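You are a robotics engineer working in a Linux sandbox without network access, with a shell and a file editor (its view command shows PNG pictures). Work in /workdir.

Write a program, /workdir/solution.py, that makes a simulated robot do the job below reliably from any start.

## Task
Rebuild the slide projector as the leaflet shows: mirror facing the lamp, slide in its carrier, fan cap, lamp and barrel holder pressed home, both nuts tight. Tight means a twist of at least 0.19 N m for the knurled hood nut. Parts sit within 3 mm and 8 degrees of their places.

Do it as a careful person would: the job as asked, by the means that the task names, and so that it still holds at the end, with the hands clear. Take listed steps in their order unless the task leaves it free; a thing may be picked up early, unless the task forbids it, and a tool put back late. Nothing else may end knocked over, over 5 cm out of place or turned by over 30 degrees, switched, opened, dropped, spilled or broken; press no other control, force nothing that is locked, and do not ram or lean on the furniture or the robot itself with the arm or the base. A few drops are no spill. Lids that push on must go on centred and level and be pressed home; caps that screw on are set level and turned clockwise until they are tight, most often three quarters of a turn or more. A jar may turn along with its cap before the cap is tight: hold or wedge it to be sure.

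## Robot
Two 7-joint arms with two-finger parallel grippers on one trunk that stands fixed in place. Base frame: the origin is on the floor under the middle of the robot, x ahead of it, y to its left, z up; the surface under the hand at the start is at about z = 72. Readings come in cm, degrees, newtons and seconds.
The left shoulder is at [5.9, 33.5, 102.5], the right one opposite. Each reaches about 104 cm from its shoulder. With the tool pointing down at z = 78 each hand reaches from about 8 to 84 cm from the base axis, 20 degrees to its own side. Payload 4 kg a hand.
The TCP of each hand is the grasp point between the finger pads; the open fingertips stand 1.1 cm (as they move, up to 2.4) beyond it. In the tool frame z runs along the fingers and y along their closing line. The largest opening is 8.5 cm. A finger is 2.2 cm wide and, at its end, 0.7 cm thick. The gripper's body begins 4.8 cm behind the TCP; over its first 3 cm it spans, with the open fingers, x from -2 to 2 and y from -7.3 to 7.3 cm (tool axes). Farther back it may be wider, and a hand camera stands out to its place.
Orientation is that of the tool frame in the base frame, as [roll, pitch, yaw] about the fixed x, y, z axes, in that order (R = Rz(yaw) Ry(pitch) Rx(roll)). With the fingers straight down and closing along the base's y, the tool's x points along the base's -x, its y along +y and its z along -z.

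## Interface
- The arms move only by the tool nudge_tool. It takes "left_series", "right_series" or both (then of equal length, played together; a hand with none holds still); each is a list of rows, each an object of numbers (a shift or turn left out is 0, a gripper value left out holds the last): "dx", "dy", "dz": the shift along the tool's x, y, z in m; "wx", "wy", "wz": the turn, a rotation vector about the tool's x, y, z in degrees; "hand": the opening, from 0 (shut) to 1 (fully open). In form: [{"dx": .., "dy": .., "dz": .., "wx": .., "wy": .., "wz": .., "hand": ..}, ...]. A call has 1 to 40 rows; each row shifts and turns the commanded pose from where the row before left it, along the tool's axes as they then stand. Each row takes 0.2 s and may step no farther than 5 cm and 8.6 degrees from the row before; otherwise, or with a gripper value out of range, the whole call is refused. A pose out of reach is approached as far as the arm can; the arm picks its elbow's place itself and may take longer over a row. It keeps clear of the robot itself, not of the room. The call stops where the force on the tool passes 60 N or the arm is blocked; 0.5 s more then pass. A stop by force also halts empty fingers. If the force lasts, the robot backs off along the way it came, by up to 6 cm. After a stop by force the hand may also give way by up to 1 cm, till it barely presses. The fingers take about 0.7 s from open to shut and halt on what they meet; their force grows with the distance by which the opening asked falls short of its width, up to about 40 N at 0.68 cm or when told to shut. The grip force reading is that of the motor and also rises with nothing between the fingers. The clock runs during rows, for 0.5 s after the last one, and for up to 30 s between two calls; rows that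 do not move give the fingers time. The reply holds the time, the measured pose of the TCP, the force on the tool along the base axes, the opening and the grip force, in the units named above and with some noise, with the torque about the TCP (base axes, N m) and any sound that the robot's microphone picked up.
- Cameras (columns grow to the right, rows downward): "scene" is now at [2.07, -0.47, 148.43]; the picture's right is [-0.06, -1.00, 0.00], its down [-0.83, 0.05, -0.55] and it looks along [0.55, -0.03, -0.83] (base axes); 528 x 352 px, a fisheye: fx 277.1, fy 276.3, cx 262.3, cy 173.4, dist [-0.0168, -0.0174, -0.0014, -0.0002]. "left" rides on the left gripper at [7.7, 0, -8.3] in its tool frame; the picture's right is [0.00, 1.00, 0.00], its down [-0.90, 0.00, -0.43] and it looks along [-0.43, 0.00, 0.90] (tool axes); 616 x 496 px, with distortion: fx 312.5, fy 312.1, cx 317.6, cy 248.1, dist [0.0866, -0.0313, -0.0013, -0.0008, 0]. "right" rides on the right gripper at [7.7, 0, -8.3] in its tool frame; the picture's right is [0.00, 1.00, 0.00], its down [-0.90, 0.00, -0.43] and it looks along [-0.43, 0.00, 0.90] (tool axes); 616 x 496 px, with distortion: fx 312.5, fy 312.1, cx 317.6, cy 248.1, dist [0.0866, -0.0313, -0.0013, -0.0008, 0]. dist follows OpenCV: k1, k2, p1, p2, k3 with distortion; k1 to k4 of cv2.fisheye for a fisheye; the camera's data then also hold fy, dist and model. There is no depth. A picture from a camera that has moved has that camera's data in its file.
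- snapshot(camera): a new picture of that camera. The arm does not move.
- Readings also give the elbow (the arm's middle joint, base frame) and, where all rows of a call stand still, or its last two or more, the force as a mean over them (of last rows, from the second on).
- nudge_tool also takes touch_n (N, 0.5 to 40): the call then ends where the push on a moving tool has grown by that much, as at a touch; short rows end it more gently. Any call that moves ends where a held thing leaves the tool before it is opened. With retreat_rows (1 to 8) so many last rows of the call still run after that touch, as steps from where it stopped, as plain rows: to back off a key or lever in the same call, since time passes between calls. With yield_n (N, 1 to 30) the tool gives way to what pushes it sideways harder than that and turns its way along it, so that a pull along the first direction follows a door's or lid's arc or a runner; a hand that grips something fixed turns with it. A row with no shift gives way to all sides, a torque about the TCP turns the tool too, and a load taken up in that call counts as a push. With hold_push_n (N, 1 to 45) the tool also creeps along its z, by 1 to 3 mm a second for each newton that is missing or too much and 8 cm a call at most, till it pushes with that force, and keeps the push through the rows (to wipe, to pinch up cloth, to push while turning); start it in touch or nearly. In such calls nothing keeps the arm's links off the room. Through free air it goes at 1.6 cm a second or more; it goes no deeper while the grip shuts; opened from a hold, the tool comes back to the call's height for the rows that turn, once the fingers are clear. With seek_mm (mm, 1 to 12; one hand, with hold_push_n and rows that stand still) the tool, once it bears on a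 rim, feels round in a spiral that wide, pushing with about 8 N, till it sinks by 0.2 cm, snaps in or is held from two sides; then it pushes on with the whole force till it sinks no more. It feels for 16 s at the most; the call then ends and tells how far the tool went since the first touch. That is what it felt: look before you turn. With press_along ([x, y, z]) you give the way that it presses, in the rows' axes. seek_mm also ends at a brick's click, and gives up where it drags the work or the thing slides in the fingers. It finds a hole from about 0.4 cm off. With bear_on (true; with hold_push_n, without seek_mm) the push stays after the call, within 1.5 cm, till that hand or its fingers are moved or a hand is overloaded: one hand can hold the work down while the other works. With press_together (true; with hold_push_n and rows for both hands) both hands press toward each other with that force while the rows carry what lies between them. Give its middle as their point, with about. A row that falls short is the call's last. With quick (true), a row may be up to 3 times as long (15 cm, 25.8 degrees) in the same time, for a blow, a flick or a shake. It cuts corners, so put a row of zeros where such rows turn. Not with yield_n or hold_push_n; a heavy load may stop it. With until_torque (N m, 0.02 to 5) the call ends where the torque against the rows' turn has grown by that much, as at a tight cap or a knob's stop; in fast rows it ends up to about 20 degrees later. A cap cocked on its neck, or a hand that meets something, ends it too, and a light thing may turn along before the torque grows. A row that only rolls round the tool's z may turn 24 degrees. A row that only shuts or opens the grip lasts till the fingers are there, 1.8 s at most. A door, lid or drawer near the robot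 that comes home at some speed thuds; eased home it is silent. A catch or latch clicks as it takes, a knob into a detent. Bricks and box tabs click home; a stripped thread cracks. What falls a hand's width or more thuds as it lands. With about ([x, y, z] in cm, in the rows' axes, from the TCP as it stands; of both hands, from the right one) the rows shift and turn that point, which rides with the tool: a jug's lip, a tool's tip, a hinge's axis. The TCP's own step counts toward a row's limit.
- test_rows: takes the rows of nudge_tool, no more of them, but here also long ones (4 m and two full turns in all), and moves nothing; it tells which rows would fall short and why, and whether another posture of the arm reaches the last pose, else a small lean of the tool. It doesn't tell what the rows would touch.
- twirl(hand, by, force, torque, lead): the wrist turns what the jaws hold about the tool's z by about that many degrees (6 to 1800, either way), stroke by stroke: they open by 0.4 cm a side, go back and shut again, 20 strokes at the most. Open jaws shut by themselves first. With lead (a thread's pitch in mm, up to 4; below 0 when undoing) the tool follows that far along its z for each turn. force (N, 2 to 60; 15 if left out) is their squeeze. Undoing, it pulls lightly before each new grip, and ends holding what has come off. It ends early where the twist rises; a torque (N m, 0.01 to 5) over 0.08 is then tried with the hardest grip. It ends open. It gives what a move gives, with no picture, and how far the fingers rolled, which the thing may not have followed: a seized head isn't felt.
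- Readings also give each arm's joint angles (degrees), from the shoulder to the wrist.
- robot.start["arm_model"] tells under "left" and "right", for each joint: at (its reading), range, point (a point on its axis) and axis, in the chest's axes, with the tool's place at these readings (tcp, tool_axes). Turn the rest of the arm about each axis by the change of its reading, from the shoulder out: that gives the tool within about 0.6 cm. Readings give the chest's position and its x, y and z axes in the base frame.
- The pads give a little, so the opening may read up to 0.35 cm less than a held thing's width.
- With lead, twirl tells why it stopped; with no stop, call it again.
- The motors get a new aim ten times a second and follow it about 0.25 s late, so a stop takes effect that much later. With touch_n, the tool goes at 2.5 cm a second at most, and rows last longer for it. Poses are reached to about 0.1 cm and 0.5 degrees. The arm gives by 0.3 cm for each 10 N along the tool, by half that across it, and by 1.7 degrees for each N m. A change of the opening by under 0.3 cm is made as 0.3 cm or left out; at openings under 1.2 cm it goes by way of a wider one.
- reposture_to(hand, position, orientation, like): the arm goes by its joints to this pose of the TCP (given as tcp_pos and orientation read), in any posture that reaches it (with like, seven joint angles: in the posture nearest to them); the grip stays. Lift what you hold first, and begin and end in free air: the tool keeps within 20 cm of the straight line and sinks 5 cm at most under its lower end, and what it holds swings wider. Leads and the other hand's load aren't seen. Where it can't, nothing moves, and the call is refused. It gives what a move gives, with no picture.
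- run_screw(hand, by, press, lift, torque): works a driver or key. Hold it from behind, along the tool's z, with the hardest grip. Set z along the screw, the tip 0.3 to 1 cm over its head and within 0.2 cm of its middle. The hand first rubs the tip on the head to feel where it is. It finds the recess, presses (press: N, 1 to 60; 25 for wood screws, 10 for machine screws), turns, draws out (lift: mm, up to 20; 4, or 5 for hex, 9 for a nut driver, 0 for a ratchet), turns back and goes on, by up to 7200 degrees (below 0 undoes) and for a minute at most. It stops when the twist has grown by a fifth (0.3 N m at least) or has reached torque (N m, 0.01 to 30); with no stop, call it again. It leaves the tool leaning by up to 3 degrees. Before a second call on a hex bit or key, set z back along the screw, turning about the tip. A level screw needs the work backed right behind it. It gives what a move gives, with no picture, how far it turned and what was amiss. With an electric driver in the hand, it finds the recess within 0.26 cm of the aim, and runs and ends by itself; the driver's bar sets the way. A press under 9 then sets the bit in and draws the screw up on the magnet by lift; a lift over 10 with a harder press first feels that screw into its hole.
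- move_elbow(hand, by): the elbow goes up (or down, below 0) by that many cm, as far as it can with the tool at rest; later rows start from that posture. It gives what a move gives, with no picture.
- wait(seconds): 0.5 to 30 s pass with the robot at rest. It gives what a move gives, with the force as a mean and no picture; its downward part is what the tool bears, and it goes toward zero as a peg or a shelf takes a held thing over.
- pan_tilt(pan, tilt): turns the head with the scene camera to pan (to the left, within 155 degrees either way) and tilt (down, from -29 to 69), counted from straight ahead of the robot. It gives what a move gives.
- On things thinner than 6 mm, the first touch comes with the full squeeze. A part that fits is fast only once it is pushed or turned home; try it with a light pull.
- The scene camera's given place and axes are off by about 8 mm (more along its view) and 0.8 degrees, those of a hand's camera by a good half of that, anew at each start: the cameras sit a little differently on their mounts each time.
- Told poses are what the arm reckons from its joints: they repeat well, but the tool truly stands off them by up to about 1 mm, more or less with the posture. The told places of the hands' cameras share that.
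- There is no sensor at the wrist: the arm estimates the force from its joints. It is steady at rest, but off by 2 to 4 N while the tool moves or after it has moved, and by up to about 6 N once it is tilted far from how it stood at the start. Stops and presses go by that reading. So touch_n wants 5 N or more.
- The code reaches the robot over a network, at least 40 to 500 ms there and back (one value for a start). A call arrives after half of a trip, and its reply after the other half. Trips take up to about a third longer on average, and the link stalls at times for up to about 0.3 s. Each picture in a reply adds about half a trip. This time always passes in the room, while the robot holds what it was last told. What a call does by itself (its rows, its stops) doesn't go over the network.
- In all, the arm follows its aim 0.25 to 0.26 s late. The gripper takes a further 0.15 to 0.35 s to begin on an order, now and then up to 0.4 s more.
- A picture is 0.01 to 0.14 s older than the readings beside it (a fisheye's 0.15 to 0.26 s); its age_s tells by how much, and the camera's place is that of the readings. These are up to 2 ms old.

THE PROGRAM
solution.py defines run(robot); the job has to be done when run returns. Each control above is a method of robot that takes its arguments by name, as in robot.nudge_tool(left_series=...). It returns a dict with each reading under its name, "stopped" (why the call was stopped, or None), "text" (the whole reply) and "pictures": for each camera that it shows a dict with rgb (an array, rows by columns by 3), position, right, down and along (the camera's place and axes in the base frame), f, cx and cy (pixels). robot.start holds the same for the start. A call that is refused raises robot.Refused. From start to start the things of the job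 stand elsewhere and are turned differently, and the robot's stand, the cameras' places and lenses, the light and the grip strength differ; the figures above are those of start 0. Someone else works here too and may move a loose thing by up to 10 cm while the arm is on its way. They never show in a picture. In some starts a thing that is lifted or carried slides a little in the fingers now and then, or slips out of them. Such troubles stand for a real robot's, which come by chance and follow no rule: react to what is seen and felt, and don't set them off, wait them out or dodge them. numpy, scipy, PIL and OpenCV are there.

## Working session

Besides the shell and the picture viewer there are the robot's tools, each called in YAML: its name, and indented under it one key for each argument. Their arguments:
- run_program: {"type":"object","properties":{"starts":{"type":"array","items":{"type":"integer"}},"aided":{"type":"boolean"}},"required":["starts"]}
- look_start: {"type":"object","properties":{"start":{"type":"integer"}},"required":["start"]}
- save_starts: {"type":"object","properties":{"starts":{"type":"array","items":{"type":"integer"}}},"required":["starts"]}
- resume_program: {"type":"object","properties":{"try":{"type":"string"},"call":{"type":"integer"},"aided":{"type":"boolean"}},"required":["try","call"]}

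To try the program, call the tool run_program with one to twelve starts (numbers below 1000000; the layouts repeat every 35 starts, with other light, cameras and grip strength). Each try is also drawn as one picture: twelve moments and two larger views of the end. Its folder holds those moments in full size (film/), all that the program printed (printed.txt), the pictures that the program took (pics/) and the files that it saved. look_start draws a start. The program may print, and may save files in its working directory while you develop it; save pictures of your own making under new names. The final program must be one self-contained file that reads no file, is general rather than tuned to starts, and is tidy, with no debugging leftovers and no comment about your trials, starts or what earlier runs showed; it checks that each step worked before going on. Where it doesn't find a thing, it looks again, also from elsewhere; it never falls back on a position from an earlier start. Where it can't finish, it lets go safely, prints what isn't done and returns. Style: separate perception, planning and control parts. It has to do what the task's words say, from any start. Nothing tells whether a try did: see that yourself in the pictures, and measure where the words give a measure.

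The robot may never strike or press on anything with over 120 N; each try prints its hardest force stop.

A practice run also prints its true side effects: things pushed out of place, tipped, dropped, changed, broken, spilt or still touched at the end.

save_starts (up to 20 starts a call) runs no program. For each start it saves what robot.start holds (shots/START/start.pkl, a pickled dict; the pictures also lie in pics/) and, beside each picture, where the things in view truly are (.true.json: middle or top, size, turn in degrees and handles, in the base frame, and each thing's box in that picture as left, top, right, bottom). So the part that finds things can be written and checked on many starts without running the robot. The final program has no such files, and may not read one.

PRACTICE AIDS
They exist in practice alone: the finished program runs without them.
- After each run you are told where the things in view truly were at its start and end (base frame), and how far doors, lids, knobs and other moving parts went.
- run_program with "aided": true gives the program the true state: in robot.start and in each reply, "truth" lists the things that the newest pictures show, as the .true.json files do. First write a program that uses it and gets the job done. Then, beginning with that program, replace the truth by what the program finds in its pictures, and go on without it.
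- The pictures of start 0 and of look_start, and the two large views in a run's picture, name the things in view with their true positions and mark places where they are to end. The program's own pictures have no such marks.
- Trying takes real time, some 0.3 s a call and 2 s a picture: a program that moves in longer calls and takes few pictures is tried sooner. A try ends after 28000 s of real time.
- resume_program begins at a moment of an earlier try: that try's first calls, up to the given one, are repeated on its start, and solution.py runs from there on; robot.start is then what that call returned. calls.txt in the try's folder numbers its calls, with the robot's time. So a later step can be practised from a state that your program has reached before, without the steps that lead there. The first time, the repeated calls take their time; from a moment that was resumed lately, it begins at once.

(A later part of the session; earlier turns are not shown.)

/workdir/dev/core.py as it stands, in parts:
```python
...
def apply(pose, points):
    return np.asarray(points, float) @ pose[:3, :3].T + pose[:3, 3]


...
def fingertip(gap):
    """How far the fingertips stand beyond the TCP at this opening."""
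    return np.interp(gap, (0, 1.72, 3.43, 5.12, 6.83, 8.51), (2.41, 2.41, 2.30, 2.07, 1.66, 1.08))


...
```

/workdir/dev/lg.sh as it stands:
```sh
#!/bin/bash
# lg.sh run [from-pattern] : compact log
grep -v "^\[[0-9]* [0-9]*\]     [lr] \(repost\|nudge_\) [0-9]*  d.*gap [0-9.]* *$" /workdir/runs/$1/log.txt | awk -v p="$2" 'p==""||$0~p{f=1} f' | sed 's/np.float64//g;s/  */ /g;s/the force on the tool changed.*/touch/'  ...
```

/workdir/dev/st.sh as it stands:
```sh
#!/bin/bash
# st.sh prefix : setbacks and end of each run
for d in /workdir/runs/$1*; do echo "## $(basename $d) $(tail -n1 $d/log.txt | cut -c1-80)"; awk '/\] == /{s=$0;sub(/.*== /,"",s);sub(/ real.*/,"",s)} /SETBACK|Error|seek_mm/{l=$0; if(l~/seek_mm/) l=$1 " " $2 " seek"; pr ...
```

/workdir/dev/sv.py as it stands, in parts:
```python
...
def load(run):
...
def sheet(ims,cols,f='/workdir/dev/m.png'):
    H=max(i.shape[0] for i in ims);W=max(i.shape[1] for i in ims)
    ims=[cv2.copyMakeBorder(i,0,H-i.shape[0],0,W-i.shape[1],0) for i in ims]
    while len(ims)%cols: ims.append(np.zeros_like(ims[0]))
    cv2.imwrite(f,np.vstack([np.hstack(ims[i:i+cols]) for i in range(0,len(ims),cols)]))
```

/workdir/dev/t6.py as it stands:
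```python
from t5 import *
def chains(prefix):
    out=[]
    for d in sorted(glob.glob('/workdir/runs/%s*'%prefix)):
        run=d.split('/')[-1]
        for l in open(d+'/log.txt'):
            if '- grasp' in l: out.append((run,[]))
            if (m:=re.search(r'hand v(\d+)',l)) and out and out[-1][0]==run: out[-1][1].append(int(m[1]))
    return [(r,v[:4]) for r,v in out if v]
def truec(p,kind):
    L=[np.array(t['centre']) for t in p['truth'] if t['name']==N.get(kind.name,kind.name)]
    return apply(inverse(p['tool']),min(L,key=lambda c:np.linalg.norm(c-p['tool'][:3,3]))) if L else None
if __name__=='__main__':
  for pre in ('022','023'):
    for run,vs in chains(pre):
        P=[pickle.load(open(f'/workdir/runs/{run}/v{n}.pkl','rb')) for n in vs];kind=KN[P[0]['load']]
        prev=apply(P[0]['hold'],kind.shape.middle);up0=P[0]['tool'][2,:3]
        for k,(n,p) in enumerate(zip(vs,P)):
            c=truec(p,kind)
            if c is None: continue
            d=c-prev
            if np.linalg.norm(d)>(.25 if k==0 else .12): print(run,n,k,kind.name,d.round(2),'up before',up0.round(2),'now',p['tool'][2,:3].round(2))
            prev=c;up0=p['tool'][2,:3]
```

run_program:
  starts: [11,17,18,19,20,21,22,23,24,25]
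  aided: true

```text
start 11: the program ran to its end; ended at 1808 s after 762 calls; force stops 0; side effects: none; picture: runs/024_start11/film.png
truly, at the start (base frame, cm): lamp mirror middle [53.6, 23.4, 75.7], turned -111.0 degrees; brass-framed lens middle [50.2, 14.7, 75.7], turned -111.0 degrees; green heat filter middle [54.7, 26.3, 75.7], turned -111.0 degrees; steel-framed lens middle [51.3, 17.6, 75.7], turned -111.0 degrees; fan wheel middle [67.0, -1.6, 73.2], turned 5.0 degrees; slide carrier middle [68.1, -21.1, 74.3], turned -92.0 degrees; colour slide middle [52.5, 20.5, 75.7], turned -111.0 degrees; lens barrel middle [78.5, -44.8, 74.2], turned -5.0 degrees; lamp hood middle [65.1, 21.5, 76.9], turned -90.0 degrees; fan cap middle [61.6, -33.4, 73.6], turned 33.0 degrees; projector lamp middle [66.4, -48.8, 73.2], turned 116.0 degrees; barrel holder middle [74.6, -29.8, 73.1], turned -105.0 degrees; knurled hood nut middle [36.9, -13.3, 72.7], turned 56.0 degrees; knurled hood nut middle [43.2, -9.0, 72.7], turned -32.0 degrees; projector base middle [54.3, -8.2, 77.9], turned -90.0 degrees; lens rack middle [52.5, 20.5, 73.3], turned -111.0 degrees
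truly, at the end (base frame, cm): slide carrier middle [54.6, -15.0, 77.3], turned -90.0 degrees; lens barrel middle [54.5, -19.9, 78.5], turned -90.0 degrees; lamp hood middle [54.5, -4.1, 79.9], turned -90.0 degrees; barrel holder middle [54.6, -19.4, 78.6], turned -90.0 degrees; knurled hood nut middle [51.1, 2.8, 83.6], turned -9.0 degrees; knurled hood nut middle [57.9, 2.8, 83.6], turned 153.0 degrees; lock bolt middle [49.0, 47.4, 74.8], turned -90.0 degrees; glass globe middle [51.2, -66.0, 78.8], turned -90.0 degrees; globe gasket middle [51.2, -56.2, 74.2], turned -90.0 degrees; lock lever middle [49.0, 37.4, 74.1], turned -90.0 degrees; lock parts board middle [54.5, 42.5, 72.9], turned -90.0 degrees; lock plate middle [52.8, 65.0, 76.1], turned -90.0 degrees; post cap middle [54.5, 36.5, 73.6], turned -90.0 degrees; wire guard middle [61.0, -61.0, 79.7], turned -90.0 degrees; projector parts board middle [63.2, -37.8, 73.4], turned -97.0 degrees; red cross-head screwdriver middle [67.8, 45.0, 73.5], turned -90.0 degrees
Setback: the right arm stopped on its way.
Setback: the right arm stopped on its way.
Setback: the left arm stopped on its way.
The projector is rebuilt.

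start 17: the program ran to its end; ended at 1705 s after 671 calls; force stops 0; side effects: none; picture: runs/024_start17/film.png
truly, at the start (base frame, cm): lamp mirror middle [51.8, 27.0, 75.7], turned -95.0 degrees; brass-framed lens middle [50.9, 17.7, 75.7], turned -95.0 degrees; green heat filter middle [52.1, 30.1, 75.7], turned -95.0 degrees; steel-framed lens middle [51.2, 20.8, 75.7], turned -95.0 degrees; fan wheel middle [38.1, 5.0, 73.2], turned 175.0 degrees; slide carrier middle [80.4, -40.5, 74.3], turned 142.0 degrees; colour slide middle [51.5, 23.9, 75.7], turned -95.0 degrees; lens barrel middle [67.3, -14.1, 74.2], turned 102.0 degrees; lamp hood middle [71.4, 25.4, 76.9], turned -175.0 degrees; fan cap middle [72.2, -12.5, 72.6], turned 168.0 degrees; projector lamp middle [65.5, -39.8, 73.2], turned 9.0 degrees; barrel holder middle [43.9, -24.8, 72.7], turned -170.0 degrees; knurled hood nut middle [72.5, -18.6, 72.7], turned -166.0 degrees; knurled hood nut middle [64.3, -25.7, 73.7], turned -165.0 degrees; projector base middle [54.3, -3.2, 77.9], turned -90.0 degrees; lock lever middle [49.0, 42.4, 74.1], turned -90.0 degrees
truly, at the end (base frame, cm): slide carrier middle [54.6, -10.0, 77.3], turned -90.0 degrees; colour slide middle [54.5, -10.1, 78.5], turned -90.0 degrees; lens barrel middle [54.5, -14.9, 78.5], turned -90.0 degrees; lamp hood middle [54.6, 1.0, 79.9], turned -90.0 degrees; barrel holder middle [54.5, -14.4, 78.6], turned -90.0 degrees; knurled hood nut middle [58.0, 7.8, 83.6], turned 102.0 degrees; knurled hood nut middle [51.2, 7.8, 83.6], turned 128.0 degrees; glass globe middle [51.2, -61.0, 78.8], turned -90.0 degrees; lock bolt middle [49.0, 52.4, 74.8], turned -90.0 degrees; globe gasket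 middle [51.2, -51.2, 74.2], turned -90.0 degrees; lock lever middle [49.0, 42.4, 74.1], turned -90.0 degrees; lock parts board middle [54.5, 47.5, 72.9], turned -90.0 degrees; wire guard middle [61.0, -56.0, 79.7], turned -90.0 degrees; lock plate middle [52.8, 70.0, 76.1], turned -90.0 degrees; lens rack middle [51.5, 23.9, 73.3], turned -95.0 degrees; light base middle [56.8, -76.0, 75.9], turned -90.0 degrees
The projector is rebuilt.

start 18: the program ran to its end; ended at 1562 s after 642 calls; force stops 0; side effects: none; picture: runs/024_start18/film.png
truly, at the start (base frame, cm): lamp mirror middle [50.7, 32.0, 75.7], turned -75.0 degrees; brass-framed lens middle [53.1, 23.1, 75.7], turned -75.0 degrees; green heat filter middle [49.9, 35.0, 75.7], turned -75.0 degrees; steel-framed lens middle [52.3, 26.1, 75.7], turned -75.0 degrees; fan wheel middle [65.8, -7.6, 73.2], turned 125.0 degrees; slide carrier middle [54.8, -32.4, 75.3], turned 141.0 degrees; colour slide middle [51.5, 29.0, 75.7], turned -75.0 degrees; lens barrel middle [70.2, 11.8, 74.2], turned -79.0 degrees; lamp hood middle [75.0, 34.3, 76.9], turned -4.0 degrees; fan cap middle [69.9, -36.2, 72.6], turned 145.0 degrees; projector lamp middle [63.2, -37.6, 73.2], turned 140.0 degrees; barrel holder middle [43.6, -14.8, 72.7], turned -88.0 degrees; knurled hood nut middle [33.1, -21.7, 72.7], turned 145.0 degrees; knurled hood nut middle [65.1, -28.6, 73.7], turned 32.0 degrees; projector parts board middle [62.6, -24.5, 73.4], turned -90.0 degrees; lens rack middle [51.5, 29.0, 73.3], turned -75.0 degrees
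truly, at the end (base frame, cm): green heat filter middle [54.6, 0.1, 78.5], turned -90.0 degrees; slide carrier middle [54.6, -5.0, 77.3], turned -90.0 degrees; colour slide middle [54.5, -5.0, 78.5], turned -90.0 degrees; lens barrel middle [54.5, -9.9, 78.5], turned -90.0 degrees; lamp hood middle [54.5, 6.0, 79.9], turned -90.0 degrees; barrel holder middle [54.6, -9.4, 78.6], turned -90.0 degrees; knurled hood nut middle [51.1, 12.8, 83.6], turned 135.0 degrees; glass globe middle [51.2, -56.0, 78.8], turned -90.0 degrees; lock lever middle [49.0, 47.3, 74.1], turned -90.0 degrees; lock bolt middle [49.0, 57.4, 74.8], turned -90.0 degrees; globe gasket middle [51.2, -46.2, 74.2], turned -90.0 degrees; lock parts board middle [54.5, 52.5, 72.9], turned -90.0 degrees; wire guard middle [61.0, -51.0, 79.7], turned -90.0 degrees; lens rack middle [51.5, 29.0, 73.3], turned -75.0 degrees; light base middle [56.8, -71.0, 75.9], turned -90.0 degrees; lock plate middle [52.8, 75.0, 76.1], turned -90.0 degrees
The projector is rebuilt.

start 19: the program ran to its end; ended at 1572 s after 671 calls; force stops 0; side effects: none; picture: runs/024_start19/film.png
truly, at the start (base frame, cm): lamp mirror middle [46.1, 16.3, 75.7], turned -90.0 degrees; brass-framed lens middle [46.1, 7.0, 75.7], turned -90.0 degrees; green heat filter middle [46.1, 19.4, 75.7], turned -90.0 degrees; steel-framed lens middle [46.1, 10.1, 75.7], turned -90.0 degrees; fan wheel middle [43.2, -3.5, 73.2], turned -91.0 degrees; slide carrier middle [63.0, -46.5, 74.3], turned 29.0 degrees; colour slide middle [46.1, 13.2, 75.7], turned -90.0 degrees; lens barrel middle [70.3, -44.1, 74.7], turned 80.0 degrees; lamp hood middle [83.2, 19.8, 76.9], turned -53.0 degrees; fan cap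 middle [43.4, -9.9, 72.6], turned 88.0 degrees; projector lamp middle [56.5, -32.8, 74.2], turned -68.0 degrees; barrel holder middle [72.7, -15.0, 72.7], turned -46.0 degrees; knurled hood nut middle [48.4, -24.9, 72.7], turned -112.0 degrees; knurled hood nut middle [42.5, -32.0, 72.7], turned 82.0 degrees; lens rack middle [46.1, 13.2, 73.3], turned -90.0 degrees; lock lever middle [54.0, 37.3, 74.1], turned -90.0 degrees
truly, at the end (base frame, cm): slide carrier middle [59.6, -15.0, 77.3], turned 90.0 degrees; colour slide middle [59.6, -15.1, 78.5], turned -90.0 degrees; lens barrel middle [59.6, -19.8, 78.5], turned -90.0 degrees; lamp hood middle [59.5, -4.0, 79.9], turned -90.0 degrees; barrel holder middle [59.5, -19.4, 78.6], turned -90.0 degrees; knurled hood nut middle [56.1, 2.8, 83.6], turned -145.0 degrees; lock bolt middle [54.0, 47.4, 74.8], turned -90.0 degrees; glass globe middle [56.2, -66.0, 78.8], turned -90.0 degrees; globe gasket middle [56.2, -56.2, 74.2], turned -90.0 degrees; lock lever middle [54.0, 37.3, 74.1], turned -90.0 degrees; lock parts board middle [59.5, 42.5, 72.9], turned -90.0 degrees; lock plate middle [57.8, 65.0, 76.1], turned -90.0 degrees; wire guard middle [66.0, -61.0, 79.7], turned -90.0 degrees
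Setback: the lens barrel is no longer where it was.
The projector is rebuilt.

start 20: the program ran to its end; ended at 2206 s after 910 calls; force stops 0; side effects: none; picture: runs/024_start20/film.png
truly, at the start (base frame, cm): lamp mirror middle [44.2, 27.0, 75.7], turned -67.0 degrees; brass-framed lens middle [47.8, 18.4, 75.7], turned -67.0 degrees; green heat filter middle [43.0, 29.8, 75.7], turned -67.0 degrees; steel-framed lens middle [46.6, 21.2, 75.7], turned -67.0 degrees; fan wheel middle [34.7, -3.8, 73.2], turned 3.0 degrees; slide carrier middle [65.2, 0.8, 74.3], turned 2.0 degrees; colour slide middle [45.4, 24.1, 75.7], turned -67.0 degrees; lens barrel middle [64.6, -40.4, 74.2], turned -30.0 degrees; lamp hood middle [68.9, 18.0, 76.9], turned -89.0 degrees; fan cap middle [36.6, -26.2, 72.6], turned 75.0 degrees; projector lamp middle [52.1, -38.3, 73.8], turned -55.0 degrees; barrel holder middle [42.4, -38.8, 72.7], turned 35.0 degrees; knurled hood nut middle [67.9, -8.7, 72.7], turned 160.0 degrees; knurled hood nut middle [40.9, -9.3, 72.7], turned -84.0 degrees; lens rack middle [45.4, 24.1, 73.3], turned -67.0 degrees; projector base middle [54.3, -3.2, 77.9], turned -90.0 degrees
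truly, at the end (base frame, cm): slide carrier middle [54.6, -10.0, 77.3], turned -90.0 degrees; colour slide middle [54.6, -10.0, 78.5], turned -90.0 degrees; lens barrel middle [54.6, -14.8, 78.5], turned -90.0 degrees; lamp hood middle [54.6, 1.0, 79.9], turned -90.0 degrees; barrel holder middle [54.5, -14.4, 78.6], turned -90.0 degrees; knurled hood nut middle [51.1, 7.8, 83.6], turned 168.0 degrees; knurled hood nut middle [57.9, 7.8, 83.6], turned -122.0 degrees; glass globe middle [51.2, -61.0, 78.8], turned -90.0 degrees; lock bolt middle [49.0, 52.4, 74.8], turned -90.0 degrees; globe gasket middle [51.2, -51.2, 74.2], turned -90.0 degrees; lock lever middle [49.0, 42.4, 74.1], turned -90.0 degrees; lock parts board middle [54.5, 47.5, 72.9], turned -90.0 degrees; wire guard middle [61.0, -56.0, 79.7], turned -90.0 degrees; lock plate middle [52.8, 70.0, 76.1], turned -90.0 degrees; lens rack middle [45.4, 24.1, 73.3], turned -67.0 degrees; light base middle [56.8, -76.0, 75.9], turned -90.0 degrees
Setback: the lamp does not go in.
Setback: the lamp does not go in.
Setback: the hood is not in the fingers.
Setback: the barrel holder is not in the fingers.
The projector is rebuilt.

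start 21: the program ran to its end; ended at 1612 s after 752 calls; force stops 0; side effects: none; picture: runs/024_start21/film.png
truly, at the start (base frame, cm): lamp mirror middle [42.2, 34.7, 75.7], turned -87.0 degrees; brass-framed lens middle [42.6, 25.4, 75.7], turned -87.0 degrees; green heat filter middle [42.1, 37.8, 75.7], turned -87.0 degrees; steel-framed lens middle [42.5, 28.5, 75.7], turned -87.0 degrees; fan wheel middle [71.7, 2.1, 73.2], turned 81.0 degrees; slide carrier middle [60.3, -32.1, 74.3], turned -58.0 degrees; colour slide middle [42.3, 31.6, 75.7], turned -87.0 degrees; lens barrel middle [64.4, -15.7, 75.2], turned -179.0 degrees; lamp hood middle [70.3, 28.4, 76.9], turned 98.0 degrees; fan cap middle [37.0, -10.0, 72.6], turned 130.0 degrees; projector lamp middle [53.3, -9.4, 73.2], turned 86.0 degrees; barrel holder middle [46.1, -14.5, 73.3], turned -164.0 degrees; knurled hood nut middle [79.8, -26.2, 72.7], turned -44.0 degrees; knurled hood nut middle [67.0, 8.3, 72.7], turned 141.0 degrees; lens rack middle [42.3, 31.6, 73.3], turned -87.0 degrees; lock lever middle [49.0, 52.3, 74.1], turned -90.0 degrees
truly, at the end (base frame, cm): slide carrier middle [54.5, 0.0, 77.3], turned -90.0 degrees; colour slide middle [54.5, -0.1, 78.5], turned -90.0 degrees; lens barrel middle [54.4, -4.9, 78.5], turned -90.0 degrees; lamp hood middle [54.5, 11.0, 79.9], turned -90.0 degrees; barrel holder middle [54.5, -4.4, 78.6], turned -90.0 degrees; knurled hood nut middle [51.1, 17.8, 83.6], turned 131.0 degrees; glass globe middle [51.2, -51.0, 78.8], turned -90.0 degrees; lock lever middle [49.0, 52.3, 74.1], turned -90.0 degrees; globe gasket middle [51.2, -41.2, 74.2], turned -90.0 degrees; lock bolt middle [49.0, 62.4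, 74.8], turned -90.0 degrees; lens rack middle [42.3, 31.6, 73.3], turned -87.0 degrees; wire guard middle [61.0, -46.0, 79.7], turned -90.0 degrees; lock parts board middle [54.5, 57.5, 72.9], turned -90.0 degrees; light base middle [56.8, -66.0, 75.9], turned -90.0 degrees; light parts board middle [56.2, -66.0, 73.6], turned -90.0 degrees; red cross-head screwdriver middle [67.8, 60.0, 73.5], turned -90.0 degrees
Setback: the fan wheel is not in the fingers.
The projector is rebuilt.

start 22: the program ran to its end; ended at 1517 s after 612 calls; force stops 0; side effects: none; picture: runs/024_start22/film.png
truly, at the start (base frame, cm): lamp mirror middle [56.1, 22.2, 75.7], turned -66.0 degrees; brass-framed lens middle [59.8, 13.7, 75.7], turned -66.0 degrees; green heat filter middle [54.8, 25.0, 75.7], turned -66.0 degrees; steel-framed lens middle [58.6, 16.5, 75.7], turned -66.0 degrees; fan wheel middle [79.1, -16.9, 73.2], turned -71.0 degrees; slide carrier middle [63.0, -35.8, 75.3], turned 133.0 degrees; colour slide middle [57.3, 19.4, 75.7], turned -66.0 degrees; lens barrel middle [49.5, -27.6, 74.2], turned 159.0 degrees; lamp hood middle [73.9, 13.1, 76.9], turned -94.0 degrees; fan cap middle [45.2, -18.9, 72.6], turned 143.0 degrees; projector lamp middle [77.8, -22.4, 73.2], turned 107.0 degrees; barrel holder middle [72.8, -47.9, 72.7], turned 129.0 degrees; knurled hood nut middle [48.3, -14.5, 72.7], turned -143.0 degrees; knurled hood nut middle [41.6, -34.6, 72.7], turned -108.0 degrees; lens rack middle [57.3, 19.4, 73.3], turned -66.0 degrees; projector base middle [59.3, -8.2, 77.9], turned -90.0 degrees
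truly, at the end (base frame, cm): slide carrier middle [59.6, -15.1, 77.3], turned -90.0 degrees; colour slide middle [59.6, -15.1, 78.5], turned -90.0 degrees; lens barrel middle [59.5, -19.9, 78.5], turned -90.0 degrees; lamp hood middle [59.6, -4.0, 79.9], turned -90.0 degrees; barrel holder middle [59.5, -19.4, 78.6], turned -90.0 degrees; knurled hood nut middle [62.9, 2.8, 83.6], turned 162.0 degrees; knurled hood nut middle [56.1, 2.8, 83.6], turned -135.0 degrees; lock bolt middle [54.0, 47.4, 74.8], turned -90.0 degrees; lock lever middle [54.0, 37.4, 74.1], turned -90.0 degrees; globe gasket middle [59.0, -57.8, 74.2], turned -87.0 degrees; glass globe middle [59.5, -67.6, 78.8], turned -87.0 degrees; lock parts board middle [59.5, 42.5, 72.9], turned -90.0 degrees; lock plate middle [57.8, 65.0, 76.1], turned -90.0 degrees; post cap middle [59.5, 36.5, 73.6], turned -90.0 degrees; wire guard middle [69.0, -62.1, 79.7], turned -87.0 degrees
The projector is rebuilt.

start 23: the program ran to its end; ended at 1611 s after 681 calls; force stops 0; side effects: none; picture: runs/024_start23/film.png
truly, at the start (base frame, cm): lamp mirror middle [49.6, 40.8, 75.7], turned -98.0 degrees; brass-framed lens middle [48.4, 31.6, 75.7], turned -98.0 degrees; green heat filter middle [50.0, 43.9, 75.7], turned -98.0 degrees; steel-framed lens middle [48.8, 34.7, 75.7], turned -98.0 degrees; fan wheel middle [36.1, -23.1, 73.2], turned -100.0 degrees; slide carrier middle [33.8, -11.6, 74.3], turned -8.0 degrees; colour slide middle [49.2, 37.8, 75.7], turned -98.0 degrees; lens barrel middle [66.3, 9.0, 74.2], turned -130.0 degrees; lamp hood middle [69.0, 34.7, 76.9], turned -68.0 degrees; fan cap middle [65.1, -31.6, 72.6], turned 98.0 degrees; projector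 lamp middle [74.6, -30.1, 73.2], turned -106.0 degrees; barrel holder middle [73.7, 4.4, 72.7], turned -148.0 degrees; knurled hood nut middle [64.4, -1.2, 72.7], turned -134.0 degrees; knurled hood nut middle [75.6, -5.3, 72.7], turned 78.0 degrees; lens rack middle [49.2, 37.8, 73.3], turned -98.0 degrees; lock lever middle [49.0, 52.4, 74.1], turned -90.0 degrees
truly, at the end (base frame, cm): slide carrier middle [54.5, 0.0, 77.3], turned -90.0 degrees; lens barrel middle [54.6, -4.9, 78.5], turned -90.0 degrees; lamp hood middle [54.4, 11.0, 79.9], turned -90.0 degrees; barrel holder middle [54.5, -4.4, 78.6], turned -90.0 degrees; knurled hood nut middle [51.1, 17.8, 83.6], turned -96.0 degrees; glass globe middle [51.2, -51.0, 78.8], turned -90.0 degrees; lock lever middle [49.0, 52.4, 74.1], turned -90.0 degrees; globe gasket middle [51.2, -41.2, 74.2], turned -90.0 degrees; lock bolt middle [49.0, 62.4, 74.8], turned -90.0 degrees; lens rack middle [49.2, 37.8, 73.3], turned -98.0 degrees; wire guard middle [61.0, -46.0, 79.7], turned -90.0 degrees; lock parts board middle [54.5, 57.5, 72.9], turned -90.0 degrees; light base middle [56.8, -66.0, 75.9], turned -90.0 degrees; light parts board middle [56.2, -66.0, 73.6], turned -90.0 degrees; red cross-head screwdriver middle [67.8, 60.0, 73.5], turned -90.0 degrees; lock plate middle [52.8, 80.0, 76.1], turned -90.0 degrees
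The projector is rebuilt.

start 24: the program ran to its end; ended at 1649 s after 725 calls; force stops 0; side effects: none; picture: runs/024_start24/film.png
truly, at the start (base frame, cm): lamp mirror middle [50.8, 24.9, 75.7], turned -50.0 degrees; brass-framed lens middle [56.7, 17.7, 75.7], turned -50.0 degrees; green heat filter middle [48.8, 27.2, 75.7], turned -50.0 degrees; steel-framed lens middle [54.7, 20.1, 75.7], turned -50.0 degrees; fan wheel middle [41.3, -27.5, 73.2], turned -92.0 degrees; slide carrier middle [36.0, -4.8, 74.3], turned 79.0 degrees; colour slide middle [52.7, 22.5, 75.7], turned -50.0 degrees; lens barrel middle [68.3, -2.4, 74.2], turned 125.0 degrees; lamp hood middle [75.9, 24.8, 76.9], turned -137.0 degrees; fan cap middle [44.8, 9.3, 72.6], turned -63.0 degrees; projector lamp middle [43.2, -19.6, 73.2], turned 37.0 degrees; barrel holder middle [57.3, -25.4, 73.7], turned -13.0 degrees; knurled hood nut middle [73.1, -9.7, 72.7], turned 60.0 degrees; knurled hood nut middle [57.5, -40.5, 72.7], turned 167.0 degrees; projector base middle [54.3, -3.3, 77.9], turned -90.0 degrees; lock lever middle [49.0, 42.3, 74.1], turned -90.0 degrees
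truly, at the end (base frame, cm): slide carrier middle [54.5, -10.0, 77.3], turned 90.0 degrees; colour slide middle [54.5, -10.0, 78.5], turned -90.0 degrees; lens barrel middle [54.4, -14.8, 78.5], turned -90.0 degrees; lamp hood middle [54.6, 0.9, 79.9], turned -90.0 degrees; barrel holder middle [54.5, -14.4, 78.6], turned -90.0 degrees; knurled hood nut middle [51.2, 7.8, 83.6], turned 58.0 degrees; glass globe middle [51.2, -61.0, 78.8], turned -90.0 degrees; lock bolt middle [49.0, 52.4, 74.8], turned -90.0 degrees; globe gasket middle [51.2, -51.2, 74.2], turned -90.0 degrees; lock lever middle [49.0, 42.3, 74.1], turned -90.0 degrees; lock parts board middle [54.5, 47.5, 72.9], turned -90.0 degrees; wire guard middle [61.0, -56.0, 79.7], turned -90.0 degrees; lock plate middle [52.8, 70.0, 76.1], turned -90.0 degrees; light base middle [56.8, -76.0, 75.9], turned -90.0 degrees; red cross-head screwdriver middle [67.8, 50.0, 73.5], turned -90.0 degrees; lens rack middle [52.7, 22.5, 73.3], turned -50.0 degrees
The projector is rebuilt.

start 25: the program ran to its end; ended at 1986 s after 724 calls; force stops 0; side effects: none; picture: runs/024_start25/film.png
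truly, at the start (base frame, cm): lamp mirror middle [54.8, 29.3, 75.7], turned -94.0 degrees; brass-framed lens middle [54.0, 20.0, 75.7], turned -94.0 degrees; green heat filter middle [55.0, 32.4, 75.7], turned -94.0 degrees; steel-framed lens middle [54.3, 23.1, 75.7], turned -94.0 degrees; fan wheel middle [40.8, -19.7, 73.2], turned -105.0 degrees; slide carrier middle [73.5, -41.9, 72.7], turned -114.0 degrees; colour slide middle [54.5, 26.2, 75.7], turned -94.0 degrees; lens barrel middle [53.3, -24.5, 75.2], turned -144.0 degrees; lamp hood middle [66.8, 23.9, 76.9], turned -84.0 degrees; fan cap middle [41.4, -37.2, 72.6], turned 28.0 degrees; projector lamp middle [56.6, -31.6, 74.2], turned -129.0 degrees; barrel holder middle [74.8, -5.2, 72.7], turned 12.0 degrees; knurled hood nut middle [35.2, -26.5, 72.7], turned -164.0 degrees; knurled hood nut middle [70.6, -16.3, 72.7], turned -175.0 degrees; projector parts board middle [61.0, -29.2, 73.4], turned -90.0 degrees; projector base middle [54.3, -3.2, 77.9], turned -90.0 degrees
truly, at the end (base frame, cm): slide carrier middle [54.5, -10.0, 77.3], turned -90.0 degrees; colour slide middle [54.5, -9.9, 78.5], turned -90.0 degrees; lens barrel middle [54.6, -14.9, 78.5], turned -90.0 degrees; lamp hood middle [54.5, 1.0, 79.9], turned -90.0 degrees; barrel holder middle [54.5, -14.4, 78.6], turned -90.0 degrees; knurled hood nut middle [58.0, 7.8, 83.6], turned 22.0 degrees; knurled hood nut middle [51.2, 7.8, 83.6], turned -169.0 degrees; glass globe middle [51.2, -61.0, 78.8], turned -90.0 degrees; lock bolt middle [49.0, 52.4, 74.8], turned -90.0 degrees; globe gasket middle [51.2, -51.2, 74.2], turned -90.0 degrees; lock lever middle [49.0, 42.4, 74.1], turned -90.0 degrees; relock plunger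 middle [54.5, 53.0, 74.1], turned -90.0 degrees; lever cap middle [54.5, 47.0, 73.6], turned -90.0 degrees; post cap middle [54.5, 41.5, 73.6], turned -90.0 degrees; lock parts board middle [54.5, 47.5, 72.9], turned -90.0 degrees; wire guard middle [61.0, -56.0, 79.7], turned -90.0 degrees
Setback: the lamp is no longer where it was.
The projector is rebuilt.
```

```bash
cd /workdir/dev && ./st.sh 024 && ./lg.sh 024_start22 "== barrel holder" 200 | head -40; cat > t.py <<'E'
import glob,pickle,re,numpy as np
d='/workdir/runs/024_start22'
for f in sorted(glob.glob(d+'/v*.pkl'),key=lambda f:int(re.findall(r'v(\d+)',f)[-1])):
    for t in pickle.load(open(f,'rb'))['truth']:
        if t['name'] in('globe gasket','wire guard'): print(re.findall(r'v(\d+)',f)[-1],t['name'][:4],t['centre'][:2],end='; ')
E
python3 t.py
```

```text
## 024_start11 [760 1808] END real 1034
   lamp: [175 362] !! SETBACK the robot refused a move (it found no way there; nothing moved)
   barrel holder: [632 1573] !! SETBACK the right arm stopped on its way
   barrel holder: [653 1615] !! SETBACK the right arm stopped on its way
   barrel holder: [675 1653] !! SETBACK the robot refused a move (it found no way there; nothing moved)
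   barrel holder: [677 1662] !! SETBACK the left arm stopped on its way
## 024_start17 [670 1705] END real 929
   slide carrier: [500 1369] !! SETBACK the robot refused a move (it found no way there; nothing moved)
## 024_start18 [642 1562] END real 886
## 024_start19 [671 1572] END real 913
   lens barrel: [561 1379] !! SETBACK the lens barrel is no longer where it was
## 024_start20 [908 2206] END real 1235
   lamp: [242 502] !! SETBACK the lamp does not go in
   lamp: [369 734] !! SETBACK the lamp does not go in
   lamp: [371 737] !! SETBACK the robot refused a move (it found no way there; nothing moved)
   lamp: [371 737] !! SETBACK the robot refused a move (it found no way there; nothing moved)
   hood: [599 1210] !! SETBACK the hood is not in the fingers
   barrel holder: [850 2091] !! SETBACK the barrel holder is not in the fingers
## 024_start21 [751 1612] END real 994
   fan wheel: [61 141] !! SETBACK the fan wheel is not in the fingers
   lamp: [191 375] !! SETBACK the robot refused a move (it found no way there; nothing moved)
## 024_start22 [612 1517] END real 872
## 024_start23 [681 1610] END real 935
## 024_start24 [725 1649] END real 962
## 024_start25 [724 1986] END real 1079
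   lamp: [137 345] !! SETBACK the lamp is no longer where it was
[562 1418] == barrel holder real 817
[570 1435] refine [565, 570] sup 0.80 seen 1584 col 0.52 ft 1.0 m 0.78 [ 0.02 -0.05 -0.16 0.9 -0.31 0.16]
[570 1435] near sup 0.80 seen 1578 col 0.51 ft 1.0 m 0.78 [ 73.79 -49.28 72.67 -96.03 45.96 97.19]
[570 1435] located barrel holder [ 73.79 -49.28 72.69 -96.72 46.35 96.72] off goal [ 13.26 -28.57 -5.84] 96.4 true-fit [-0.01 0.16 0.01]
[570 1435] plan True ('right', (7.2), (6.36), 'lean 45 cam +0.7 hd -51', 'lean 45 cam -0.7 hd -90')
[570 1435] - grasp
[574 1448] refine [574] sup 0.81 seen 715 col 0.52 ft 1.0 m 0.76 [-0.01 0.04 0. 0.39 -0.18 0.11]
[576 1452] r nudge_ 4 {'touch_n': 12} d [-0.02 0.06 -4.79] miss [ 0.01 0.02 0.02 0.04 -0.06 -0.03] F [-1.2 -1.8 -0.2] gap 7.59 
[577 1454] r nudge_ 5 {'touch_n': 7} d [ 0. -0.06 -1.23] miss [ 0.01 -0.04 -0.01 0.12 0.01 -0.03] F [-1.1 -2. -0.5] gap 7.59 
[581 1458] hand v581 sup 0.74 seen 920 col 0.41 ft 1.0 m 0.63 [-0.06 -0. -0.04 0.12 0.01 0.07] true-fit [0. 0.07 0.02]
[581 1458] - insert
[586 1468] hand v586 sup 0.78 seen 1076 col 0.33 ft 1.0 m 0.61 [-0.01 -0.01 -0. -0.24 -0.12 0.01] true-fit [-0.05 0.06 0.03]
[586 1468] base sup 0.64 seen 731 col 0.00 ft 1.0 m 0.30 [ 0. -0.01 -0.01 -0. -0. 0.02]
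[587 1471] r nudge_ 3 {'touch_n': 12} d [ 0.02 -0.02 -4.2 ] miss [ 0.02 0.01 -0.05 0.22 0.22 0.16] F [ 0.9 -0.9 -2.8] gap 6.4 
[589 1472] hand v589 sup 0.76 seen 1076 col 0.35 ft 1.0 m 0.61 [ 0.07 0. 0.04 0.02 0.06 -0.02] true-fit [-0.08 0.1 0.15]
[589 1472] base sup 0.60 seen 1554 col 0.00 ft 1.0 m 0.29 [-0.01 -0.04 -0.01 -0. 0. -0.01]
[591 1475] r nudge_ 9 {'touch_n': 7} d [ 0.01 0. -1.2 ] miss [0.07 0.03 0.89 0.16 0.18 0.07] F [ 1.2 -1.2 -3. ] gap 6.4 touch
[591 1475] part in base frame [ 11.16 0.06 5.58 -0.25 -0.29 -179.93]
[592 1478] r nudge_ 12 {'hold_push_n': 14} d [-0.03 0.01 -0.6 ] miss None F [-3.6 -2.2 12.4] gap 6.4 right_mean force=[-2.85, -2.3, 10.6] heard=snap
[593 1480] r nudge_ 4 {'touch_n': 25} d [ 0.02 0.01 -0.1 ] miss [ 0.02 0.01 0.29 0.2 -0.07 0.13] F [-4.6 -3.5 17.5] gap 6.4 
[594 1480] part in base frame [ 11.1 0.06 4.9 -1.19 0.04 -179.73]
[594 1480] - let_go
[596 1484] - press_home
[601 1493] r nudge_ 2 {'touch_n': 12} d [ 0.04 -0.02 -2.85] miss [ 0.01 0.02 -0.02 0. 0. -0.1 ] F [-0.7 -1.3 -0.9] gap 0.0 
[602 1495] r nudge_ 8 {'touch_n': 7} d [ 0.01 0. -1.12] miss [ 0.02 0.02 0.66 0. 0. -0.1 ] F [ 0.1 -0.1 -0.5] gap 0.0 touch
[603 1498] r nudge_ 12 {'hold_push_n': 33} d [ 0.01 0.03 -0.01] miss None F [-10.2 -4. 31.8] gap 0.0 right_mean force=[-8.98, -3.46, 28.22]
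[604 1500] pressed True
[604 1500] == barrel holder real 865
[611 1510] refine [608, 611] sup 0.77 seen 991 col 0.54 ft 1.0 m 0.76 [ 0.07 0.04 0.06 0.73 -0.38 0.08]
[611 1510] located barrel holder [ 59.61 -19.47 77.02 0. -0. 89.89] off goal [0.06 0.06 0.07] 0.1 true-fit [-0.11 0.07 0.01]
[612 1517] END real 872
13 glob [59.0, -57.8]; 20 glob [59.0, -57.8]; 45 glob [59.0, -57.8]; 416 glob [59.0, -57.8]; 419 glob [59.0, -57.8]; 422 glob [59.0, -57.8]; 429 glob [59.0, -57.8]; 456 glob [59.0, -57.8]; 456 wire [69.0, -62.1]; 459 glob [59.0, -57.8]; 462 glob [59.0, -57.8]; 462 wire [69.0, -62.1]; 469 glob [59.0, -57.8]; 469 wire [69.0, -62.1]; 533 glob [59.0, -57.8]; 536 glob [59.0, -57.8]; 543 glob [59.0, -57.8]; 565 wire [69.0, -62.1]; 565 glob [59.0, -57.8]; 570 wire [69.0, -62.1]; 570 glob [59.0, -57.8]; 574 wire [69.0, -62.1]; 574 glob [59.0, -57.8]; 581 wire [69.0, -62.1]; 581 glob [59.0, -57.8]; 
```

```bash
cd /workdir/dev && grep -B3 -A3 "SETBACK" ../runs/024_start11/log.txt | sed 's/np.float64//g;s/  */ /g' | cut -c1-260
```

```text
[174 360] hand v174 sup 0.75 seen 516 col 0.71 ft 1.0 m 0.74 [-0.01 -0.01 -0.01 0.02 0.02 -0.1 ] true-fit [-0.09 -0.03 -0.02]
[174 360] - insert
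[175 362] r nudge_ 4 d [ 0.03 0.02 13.93] miss [ 0.03 0.02 0.07 0.07 0.06 -0.05] F [ 0. -0.5 0.8] gap 2.26 
[175 362] !! SETBACK the robot refused a move (it found no way there; nothing moved)
[176 369] r repost 0 d [ 6.43 -2.11 -2.09] miss [-0. -0.03 0.02 0.03 -0.22 0.11] F [-0.6 3.3 -2.2] gap 2.26 
[177 376] r repost 0 d [10.4 -7.1 2. ] miss [ 0. -0.01 -0.02 0.09 0.05 0.35] F [-1.3 6. -0.8] gap 2.26 
[178 377] r nudge_ 2 d [ 0.02 0.02 -8. ] miss [ 0.02 0.01 -0.02 0.2 0.09 -0.13] F [-1.3 1.6 -1.7] gap 2.26 
--
[630 1569] - insert
[631 1571] r nudge_ 3 d [-0.02 -0.02 8.69] miss [-0.02 -0.02 -0.01 0. 0. -0.1 ] F [-0.7 -1.3 -0.5] gap 6.4 
[632 1573] r repost 0 d [ 1.46 -5.47 -1.86] miss [-10.52 17.01 -1.87 -68.23 -58.7 64.7 ] F [-1.1 -0.4 0.9] gap 4.56 the held thing left the tool; the commanded pose is now the heard=thud
[632 1573] !! SETBACK the right arm stopped on its way
[632 1573] - clear_hand
[633 1575] r nudge_ 1 d [-0.05 0.08 0.01] miss [-0.05 0.08 0.01 0. 0. 0. ] F [-1.2 -0.8 1.4] gap 7.14 
[634 1576] r nudge_ 3 d [-0.04 0.03 4.03] miss [-0.09 0.11 0.04 0.09 -0.01 0.04] F [-0.2 0.4 1.7] gap 7.14 
--
[651 1609] - insert
[652 1611] r nudge_ 3 d [-0.02 -0.05 8.74] miss [-0.02 -0.05 0.02 0.02 0.1 -0. ] F [-1.7 0.5 0.7] gap 6.4 
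[653 1615] r repost 0 d [-4.49 -3.76 -4.79] miss [-13.69 14.14 -4.77 -56.37 -15.27 27.28] F [-1.7 -0.1 1.4] gap 3.94 the held thing left the tool; the commanded pose is now the 
[653 1615] !! SETBACK the right arm stopped on its way
[653 1615] - clear_hand
[654 1617] r nudge_ 1 d [0.01 0.03 0.01] miss [ 0.01 0.03 0.01 0.09 0.05 -0. ] F [-1.2 -0.8 0.2] gap 7.14 
[655 1618] r nudge_ 3 d [-0.04 -0.03 4.04] miss [-0.03 0. 0.05 0.14 -0.04 -0.1 ] F [-2.5 -2. -0.4] gap 7.14 
--
[674 1651] hand v674 sup 0.70 seen 1110 col 0.44 ft 1.0 m 0.62 [-0.04 0. -0.04 0.07 0.05 -0.21] true-fit [-0.07 0.02 -0.06]
[674 1651] - set_down
[675 1653] l nudge_ 1 d [0.09 0.06 3.98] miss [ 0.09 0.06 -0.02 0. -0. 0.1 ] F [-0.1 -2.6 -1.9] gap 6.4 
[675 1653] !! SETBACK the robot refused a move (it found no way there; nothing moved)
[676 1659] l repost 0 d [ 0.79 10.24 -1.51] miss [-0.03 0.03 0.04 -0.04 -0.02 -0.02] F [ 0.3 -2.2 -3.3] gap 6.4 
[677 1662] l repost 0 d [-1.75 1.79 0.63] miss [ 2.87 0.19 -0.9 -14.19 40.24 -44.32] F [-1.7 -1.9 -1.8] gap 2.03 the held thing left the tool; the commanded pose is now the 
[677 1662] !! SETBACK the left arm stopped on its way
[677 1662] - clear_hand
[678 1664] l nudge_ 1 d [0.05 0. 0.05] miss [0.05 0. 0.05 0. 0. 0. ] F [-0.3 -2.6 -2.6] gap 7.1 
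[679 1666] l nudge_ 3 d [-0.02 0. 3.97] miss [ 0.03 0. 0.02 -0.09 -0.03 -0.04] F [ 0.7 -2. -3.8] gap 7.1 
```

```bash
cd /workdir/dev && ./lg.sh 024_start11 "== barrel holder" 215 | grep -v "touch_n': 12\|search\| near \|base sup" | head -64; grep -h "left the tool" ../runs/02[2-4]*/log.txt | wc -l; for d in ../runs/02[2-4]*; do awk -v d=$(basename $d) '/\] == /{s=$0;sub(/.*== /,"",s);sub(/ real.*/,"",s)} / plan /{p=$0;sub(/.* plan /,"",p);gsub(/np.float64/,"",p)} /left the tool/{print d, $1,$3,$4,$5, s, p}' $d/log.txt; done
```

```text
[588 1491] == barrel holder real 884
[594 1500] refine [591, 594] sup 0.85 seen 1447 col 0.56 ft 1.0 m 0.86 [-0.05 0.06 0.23 -2.39 1.78 -0.01]
[594 1500] located barrel holder [ 74.25 -31.36 73.3 -62.92 82.05 55.09] off goal [ 20.12 -10.35 -5.48] 98.5 true-fit [-0.05 0.05 0.01]
[594 1500] plan False ('right', (3.9), (6.36), 'lean 7 cam +0.1 hd 75', 'lean 15 cam +0.3 hd 180')
[594 1500] - grasp
[597 1512] refine [597] sup 0.78 seen 819 col 0.50 ft 1.0 m 0.72 [-0.02 0.04 -0.02 0.23 -0. 0.07]
[600 1518] r nudge_ 5 {'touch_n': 7} d [ 0.01 0.01 -0.94] miss [-0. -0.01 0.2 -0.23 -0.1 -0.03] F [-2.7 -0.9 2.9] gap 7.64 
[604 1522] hand v604 sup 0.78 seen 1007 col 0.35 ft 1.0 m 0.62 [ 0.01 0. 0.01 0.07 0.02 -0.07] true-fit [-0. 0.1 -0.02]
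[604 1522] - set_down
[609 1531] hand v609 sup 0.78 seen 1002 col 0.29 ft 1.0 m 0.58 [ 0.02 -0.01 0.02 -0.05 0.03 0.01] true-fit [-0.08 -0. 0.01]
[611 1535] r nudge_ 5 {'touch_n': 7} d [ 0. 0.08 -0.69] miss [-0.03 0.02 0.43 -0. 0.05 0.17] F [0.3 0.1 0.6] gap 6.4 touch
[611 1535] part in base frame [ -8.36 -14.45 0.8 69.33 -69.17 69.3 ]
[611 1535] - let_go
[613 1538] == barrel holder real 907
[620 1549] refine [617, 620] sup 0.85 seen 1465 col 0.44 ft 1.0 m 0.77 [ 0.02 0. -0.1 -0.5 -0.54 0.09]
[620 1549] located barrel holder [ 40.06 0.03 72.69 127.15 0.28 -127.15] off goal [-16.04 19.52 -5.89] 120.0 true-fit [-0.09 0.08 0.01]
[620 1549] plan True ('right', (7.7), (6.36), 'lean 30 cam +0.5 hd 0', 'lean 60 cam -0.9 hd -90')
[620 1549] - grasp
[623 1560] refine [623] sup 0.88 seen 792 col 0.54 ft 1.0 m 0.86 [ 0.03 0.05 0.06 0.44 -0.24 -0.02]
[626 1566] r nudge_ 5 {'touch_n': 7} d [ 0.03 0.02 -1.18] miss [-0.02 -0.01 -0.01 0.09 0. 0.02] F [-1.8 -0.8 2.3] gap 7.64 
[630 1569] hand v630 sup 0.80 seen 1019 col 0.30 ft 1.0 m 0.61 [ 0.02 0.01 0.01 -0.08 -0.02 0.12] true-fit [-0.03 0.03 -0.01]
[630 1569] - insert
[632 1573] r repost 0 d [ 1.46 -5.47 -1.86] miss [-10.52 17.01 -1.87 -68.23 -58.7 64.7 ] F [-1.1 -0.4 0.9] gap 4.56 the held thing left the tool; the commanded pose is now the heard=thud
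[632 1573] !! SETBACK the right arm stopped on its way
[632 1573] - clear_hand
[634 1576] == barrel holder real 924
[641 1589] refine [638, 641] sup 0.24 seen 1537 col -0.37 ft 1.0 m 0.03 [ 0.28 0.27 -0.09 -1.37 1.97 -2.26]
[641 1589] located barrel holder [ 42.81 -5.19 72.74 -120.37 13.77 120.37] off goal [-13.25 14.67 -5.84] 112.7 true-fit [-0.08 0.03 -0.04]
[641 1589] plan True ('right', (7.5), (6.36), 'lean 30 cam +0.5 hd -13', 'lean 60 cam -0.9 hd -90')
[641 1589] - grasp
[644 1600] refine [644] sup 0.87 seen 795 col 0.50 ft 1.0 m 0.81 [-0.03 -0. 0. 0.62 -0.17 -0.19]
[647 1605] r nudge_ 5 {'touch_n': 7} d [ 0.04 -0.05 -1.23] miss [ 0.01 0. -0.02 -0.04 0.21 -0.1 ] F [-2.1 -1.1 1.7] gap 7.6 
[651 1609] hand v651 sup 0.84 seen 1018 col 0.39 ft 1.0 m 0.71 [-0.01 -0. -0. 0.1 -0.05 -0.03] true-fit [-0.03 -0.02 -0.06]
[651 1609] - insert
[653 1615] r repost 0 d [-4.49 -3.76 -4.79] miss [-13.69 14.14 -4.77 -56.37 -15.27 27.28] F [-1.7 -0.1 1.4] gap 3.94 the held thing left the tool; the commanded pose is now the 
[653 1615] !! SETBACK the right arm stopped on its way
[653 1615] - clear_hand
[655 1618] == barrel holder real 942
[662 1626] refine [659, 662] sup 0.07 seen 1448 col -0.88 ft 0.9 m 0.00 [-0.17 0.48 -0.42 -0.6 0.78 0.52]
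[662 1626] located barrel holder [ 39.06 -7.26 76.35 -175.78 -38.73 -0. ] off goal [-15.47 12.24 -3.8 ] 179.9 true-fit [ 0.04 0.06 -0.08]
[662 1626] plan False ('left', (10.7), (6.36), 'lean 30 cam -0.5 hd -155', 'lean 60 cam +0.9 hd 90')
[662 1626] - grasp
[667 1641] refine [667] sup 0.68 seen 1011 col 0.39 ft 1.0 m 0.57 [-0.01 0.03 -0.03 -0.2 -0.12 -0.67]
[670 1647] l nudge_ 5 {'touch_n': 7} d [ 0.03 -0.01 -1.19] miss [ 0.07 0.02 -0.02 0.24 0.11 0.18] F [ 1. -1.1 -1.4] gap 7.57 
[674 1651] hand v674 sup 0.70 seen 1110 col 0.44 ft 1.0 m 0.62 [-0.04 0. -0.04 0.07 0.05 -0.21] true-fit [-0.07 0.02 -0.06]
[674 1651] - set_down
[675 1653] !! SETBACK the robot refused a move (it found no way there; nothing moved)
[677 1662] l repost 0 d [-1.75 1.79 0.63] miss [ 2.87 0.19 -0.9 -14.19 40.24 -44.32] F [-1.7 -1.9 -1.8] gap 2.03 the held thing left the tool; the commanded pose is now the 
[677 1662] !! SETBACK the left arm stopped on its way
[677 1662] - clear_hand
[679 1666] == barrel holder real 963
[686 1677] refine [683, 686] sup 0.08 seen 1553 col -0.75 ft 1.0 m 0.00 [ 0.13 0.16 0.07 0.68 -0.62 4.55]
[692 1686] refine [689, 692] sup 0.79 seen 1549 col 0.52 ft 1.0 m 0.77 [ 0.01 0. 0.03 -0.13 -0.55 -0.03]
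[692 1686] located barrel holder [ 37.35 12.73 72.74 127.06 0.48 -127.06] off goal [-18.75 32.22 -5.83] 119.8 true-fit [-0.08 -0.02 -0.04]
[692 1686] plan False ('left', (2.6), (6.36), 'lean 0 cam +0.0 hd 0', 'lean 0 cam -0.0 hd -0')
[692 1686] - grasp
[695 1690] refine [695] sup 0.78 seen 939 col 0.49 ft 1.0 m 0.72 [-0.01 -0.02 -0. 0.19 -0.74 0.07]
[698 1696] l nudge_ 5 {'touch_n': 7} d [ 0. -0.06 -1.14] miss [ 0.01 -0.03 -0. 0.1 0.3 -0. ] F [ 0.2 -1. -0.8] gap 7.64 
[702 1700] hand v702 sup 0.61 seen 1209 col 0.30 ft 1.0 m 0.46 [-0.01 -0. -0.01 -0.02 0.15 -0.03] true-fit [-0.05 0.01 -0.1 ]
[702 1700] - set_down
[705 1703] hand v705 sup 0.62 seen 1209 col 0.24 ft 1.0 m 0.44 [-0. -0. -0. 0.01 0.14 -0.04] true-fit [-0.14 0. -0.03]
[707 1707] l nudge_ 5 {'touch_n': 7} d [ 0.04 0. -0.64] miss [ 0.02 -0.01 0.41 0.09 -0.19 0.26] F [ 1.5 0.3 -1.8] gap 6.4 touch
[707 1707] part in base frame [ -8.34 -14.4 0.79 69.24 69.62 -69.18]
[707 1707] - let_go
11
022_start3 [65 l repost 0 fan wheel True ('left', (2.4), (1.6), 'lean 0 cam -0.0 hd -78', 'lean 0 cam -0.0 hd 0')
022_start5 [561 r nudge_ 4 lens barrel True ('right', (3.1), (3.95), 'lean 5 cam +0.1 hd -175', 'lean 0 cam +0.0 hd -90')
023_start13 [64 r repost 0 fan wheel True ('right', (1.5), (1.6), 'lean 0 cam +0.0 hd 45', 'lean 0 cam -0.0 hd 0')
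023_start15 [438 r repost 0 hood nut True ('right', (2.0), (2.4), 'lean 0 cam +0.0 hd -179', 'lean 0 cam -0.0 hd 60')
023_start15 [779 r repost 0 barrel holder True ('right', (6.7), (6.36), 'lean 45 cam +0.7 hd -87', 'lean 45 cam -0.7 hd -90')
023_start7 [490 r repost 0 hood nut False ('right', (3.5), (2.4), 'lean 15 cam +0.3 hd 90', 'lean 26 cam -0.4 hd -90')
024_start11 [632 r repost 0 barrel holder True ('right', (7.7), (6.36), 'lean 30 cam +0.5 hd 0', 'lean 60 cam -0.9 hd -90')
024_start11 [653 r repost 0 barrel holder True ('right', (7.5), (6.36), 'lean 30 cam +0.5 hd -13', 'lean 60 cam -0.9 hd -90')
024_start11 [677 l repost 0 barrel holder False ('left', (10.7), (6.36), 'lean 30 cam -0.5 hd -155', 'lean 60 cam +0.9 hd 90')
024_start20 [597 l nudge_ 3 hood True ('left', (0.6), (5.6), 'lean 0 cam -0.0 hd 1', 'lean 0 cam +0.0 hd -0')
024_start21 [59 l nudge_ 3 fan wheel True ('left', (2.9), (1.6), 'lean 0 cam -0.0 hd -9', 'lean 0 cam -0.0 hd 0')
```

```bash
cd /workdir/dev && cat > t.py <<'E'
from t6 import *
ims=[]
for run,n in (('024_start11',630),('024_start11',651),('024_start11',674),('024_start22',581),('023_start12',602),('024_start20',596)):
    fs=sorted(int(re.findall(r'v(\d+)\.pkl',f)[0]) for f in glob.glob(f'/workdir/runs/{run}/v*.pkl'));n=min(fs,key=lambda k:abs(k-n))
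    v,w,p=lv(run,n);kind=KN[p['load']];h=p['hold']
    print(run,n,p['gap'],fingertip(p['gap']),'axis pts in tool',apply(h,[(0,0,z) for z in (0,1.2,2.2,3.2,4.29)])[:,::2].round(2).tolist())
    ims.append(cv2.resize((255*(v.rgb[...,::-1]/255.)**.7).astype(np.uint8),None,fx=.85,fy=.85))
sheet(ims,3)
E
python3 t.py; grep -n "" ../runs/024_start11/calls.txt | sed -n '630,637p' | cut -c1-300
```

```text
024_start11 630 6.4 1.7630994152046782 axis pts in tool [[2.15, 2.89], [1.11, 2.29], [0.25, 1.79], [-0.62, 1.29], [-1.56, 0.75]]
024_start11 651 6.4 1.7630994152046782 axis pts in tool [[2.15, 2.89], [1.11, 2.29], [0.25, 1.79], [-0.62, 1.29], [-1.56, 0.75]]
024_start11 674 6.4 1.7630994152046782 axis pts in tool [[-1.72, -0.61], [-1.12, 0.43], [-0.62, 1.29], [-0.12, 2.16], [0.42, 3.1]]
024_start22 581 6.4 1.7630994152046782 axis pts in tool [[1.64, 3.56], [0.79, 2.71], [0.09, 2.0], [-0.62, 1.29], [-1.39, 0.52]]
023_start12 601 6.39 1.765497076023392 axis pts in tool [[2.15, 2.89], [1.11, 2.29], [0.25, 1.79], [-0.62, 1.29], [-1.56, 0.75]]
024_start20 599 0.0 2.41 axis pts in tool [[0.0, 10.05], [0.0, 8.85], [0.0, 7.85], [0.0, 6.85], [0.0, 5.76]]
630:630 1569.6 s snapshot
631:631 1571.3 s nudge_tool
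632:632 1573.2 s reposture_to
633:633 1575.1 s nudge_tool
634:634 1576.3 s nudge_tool
635:635 1577.6 s nudge_tool
636:636 1579.2 s nudge_tool
637:637 1580.0 s nudge_tool
```

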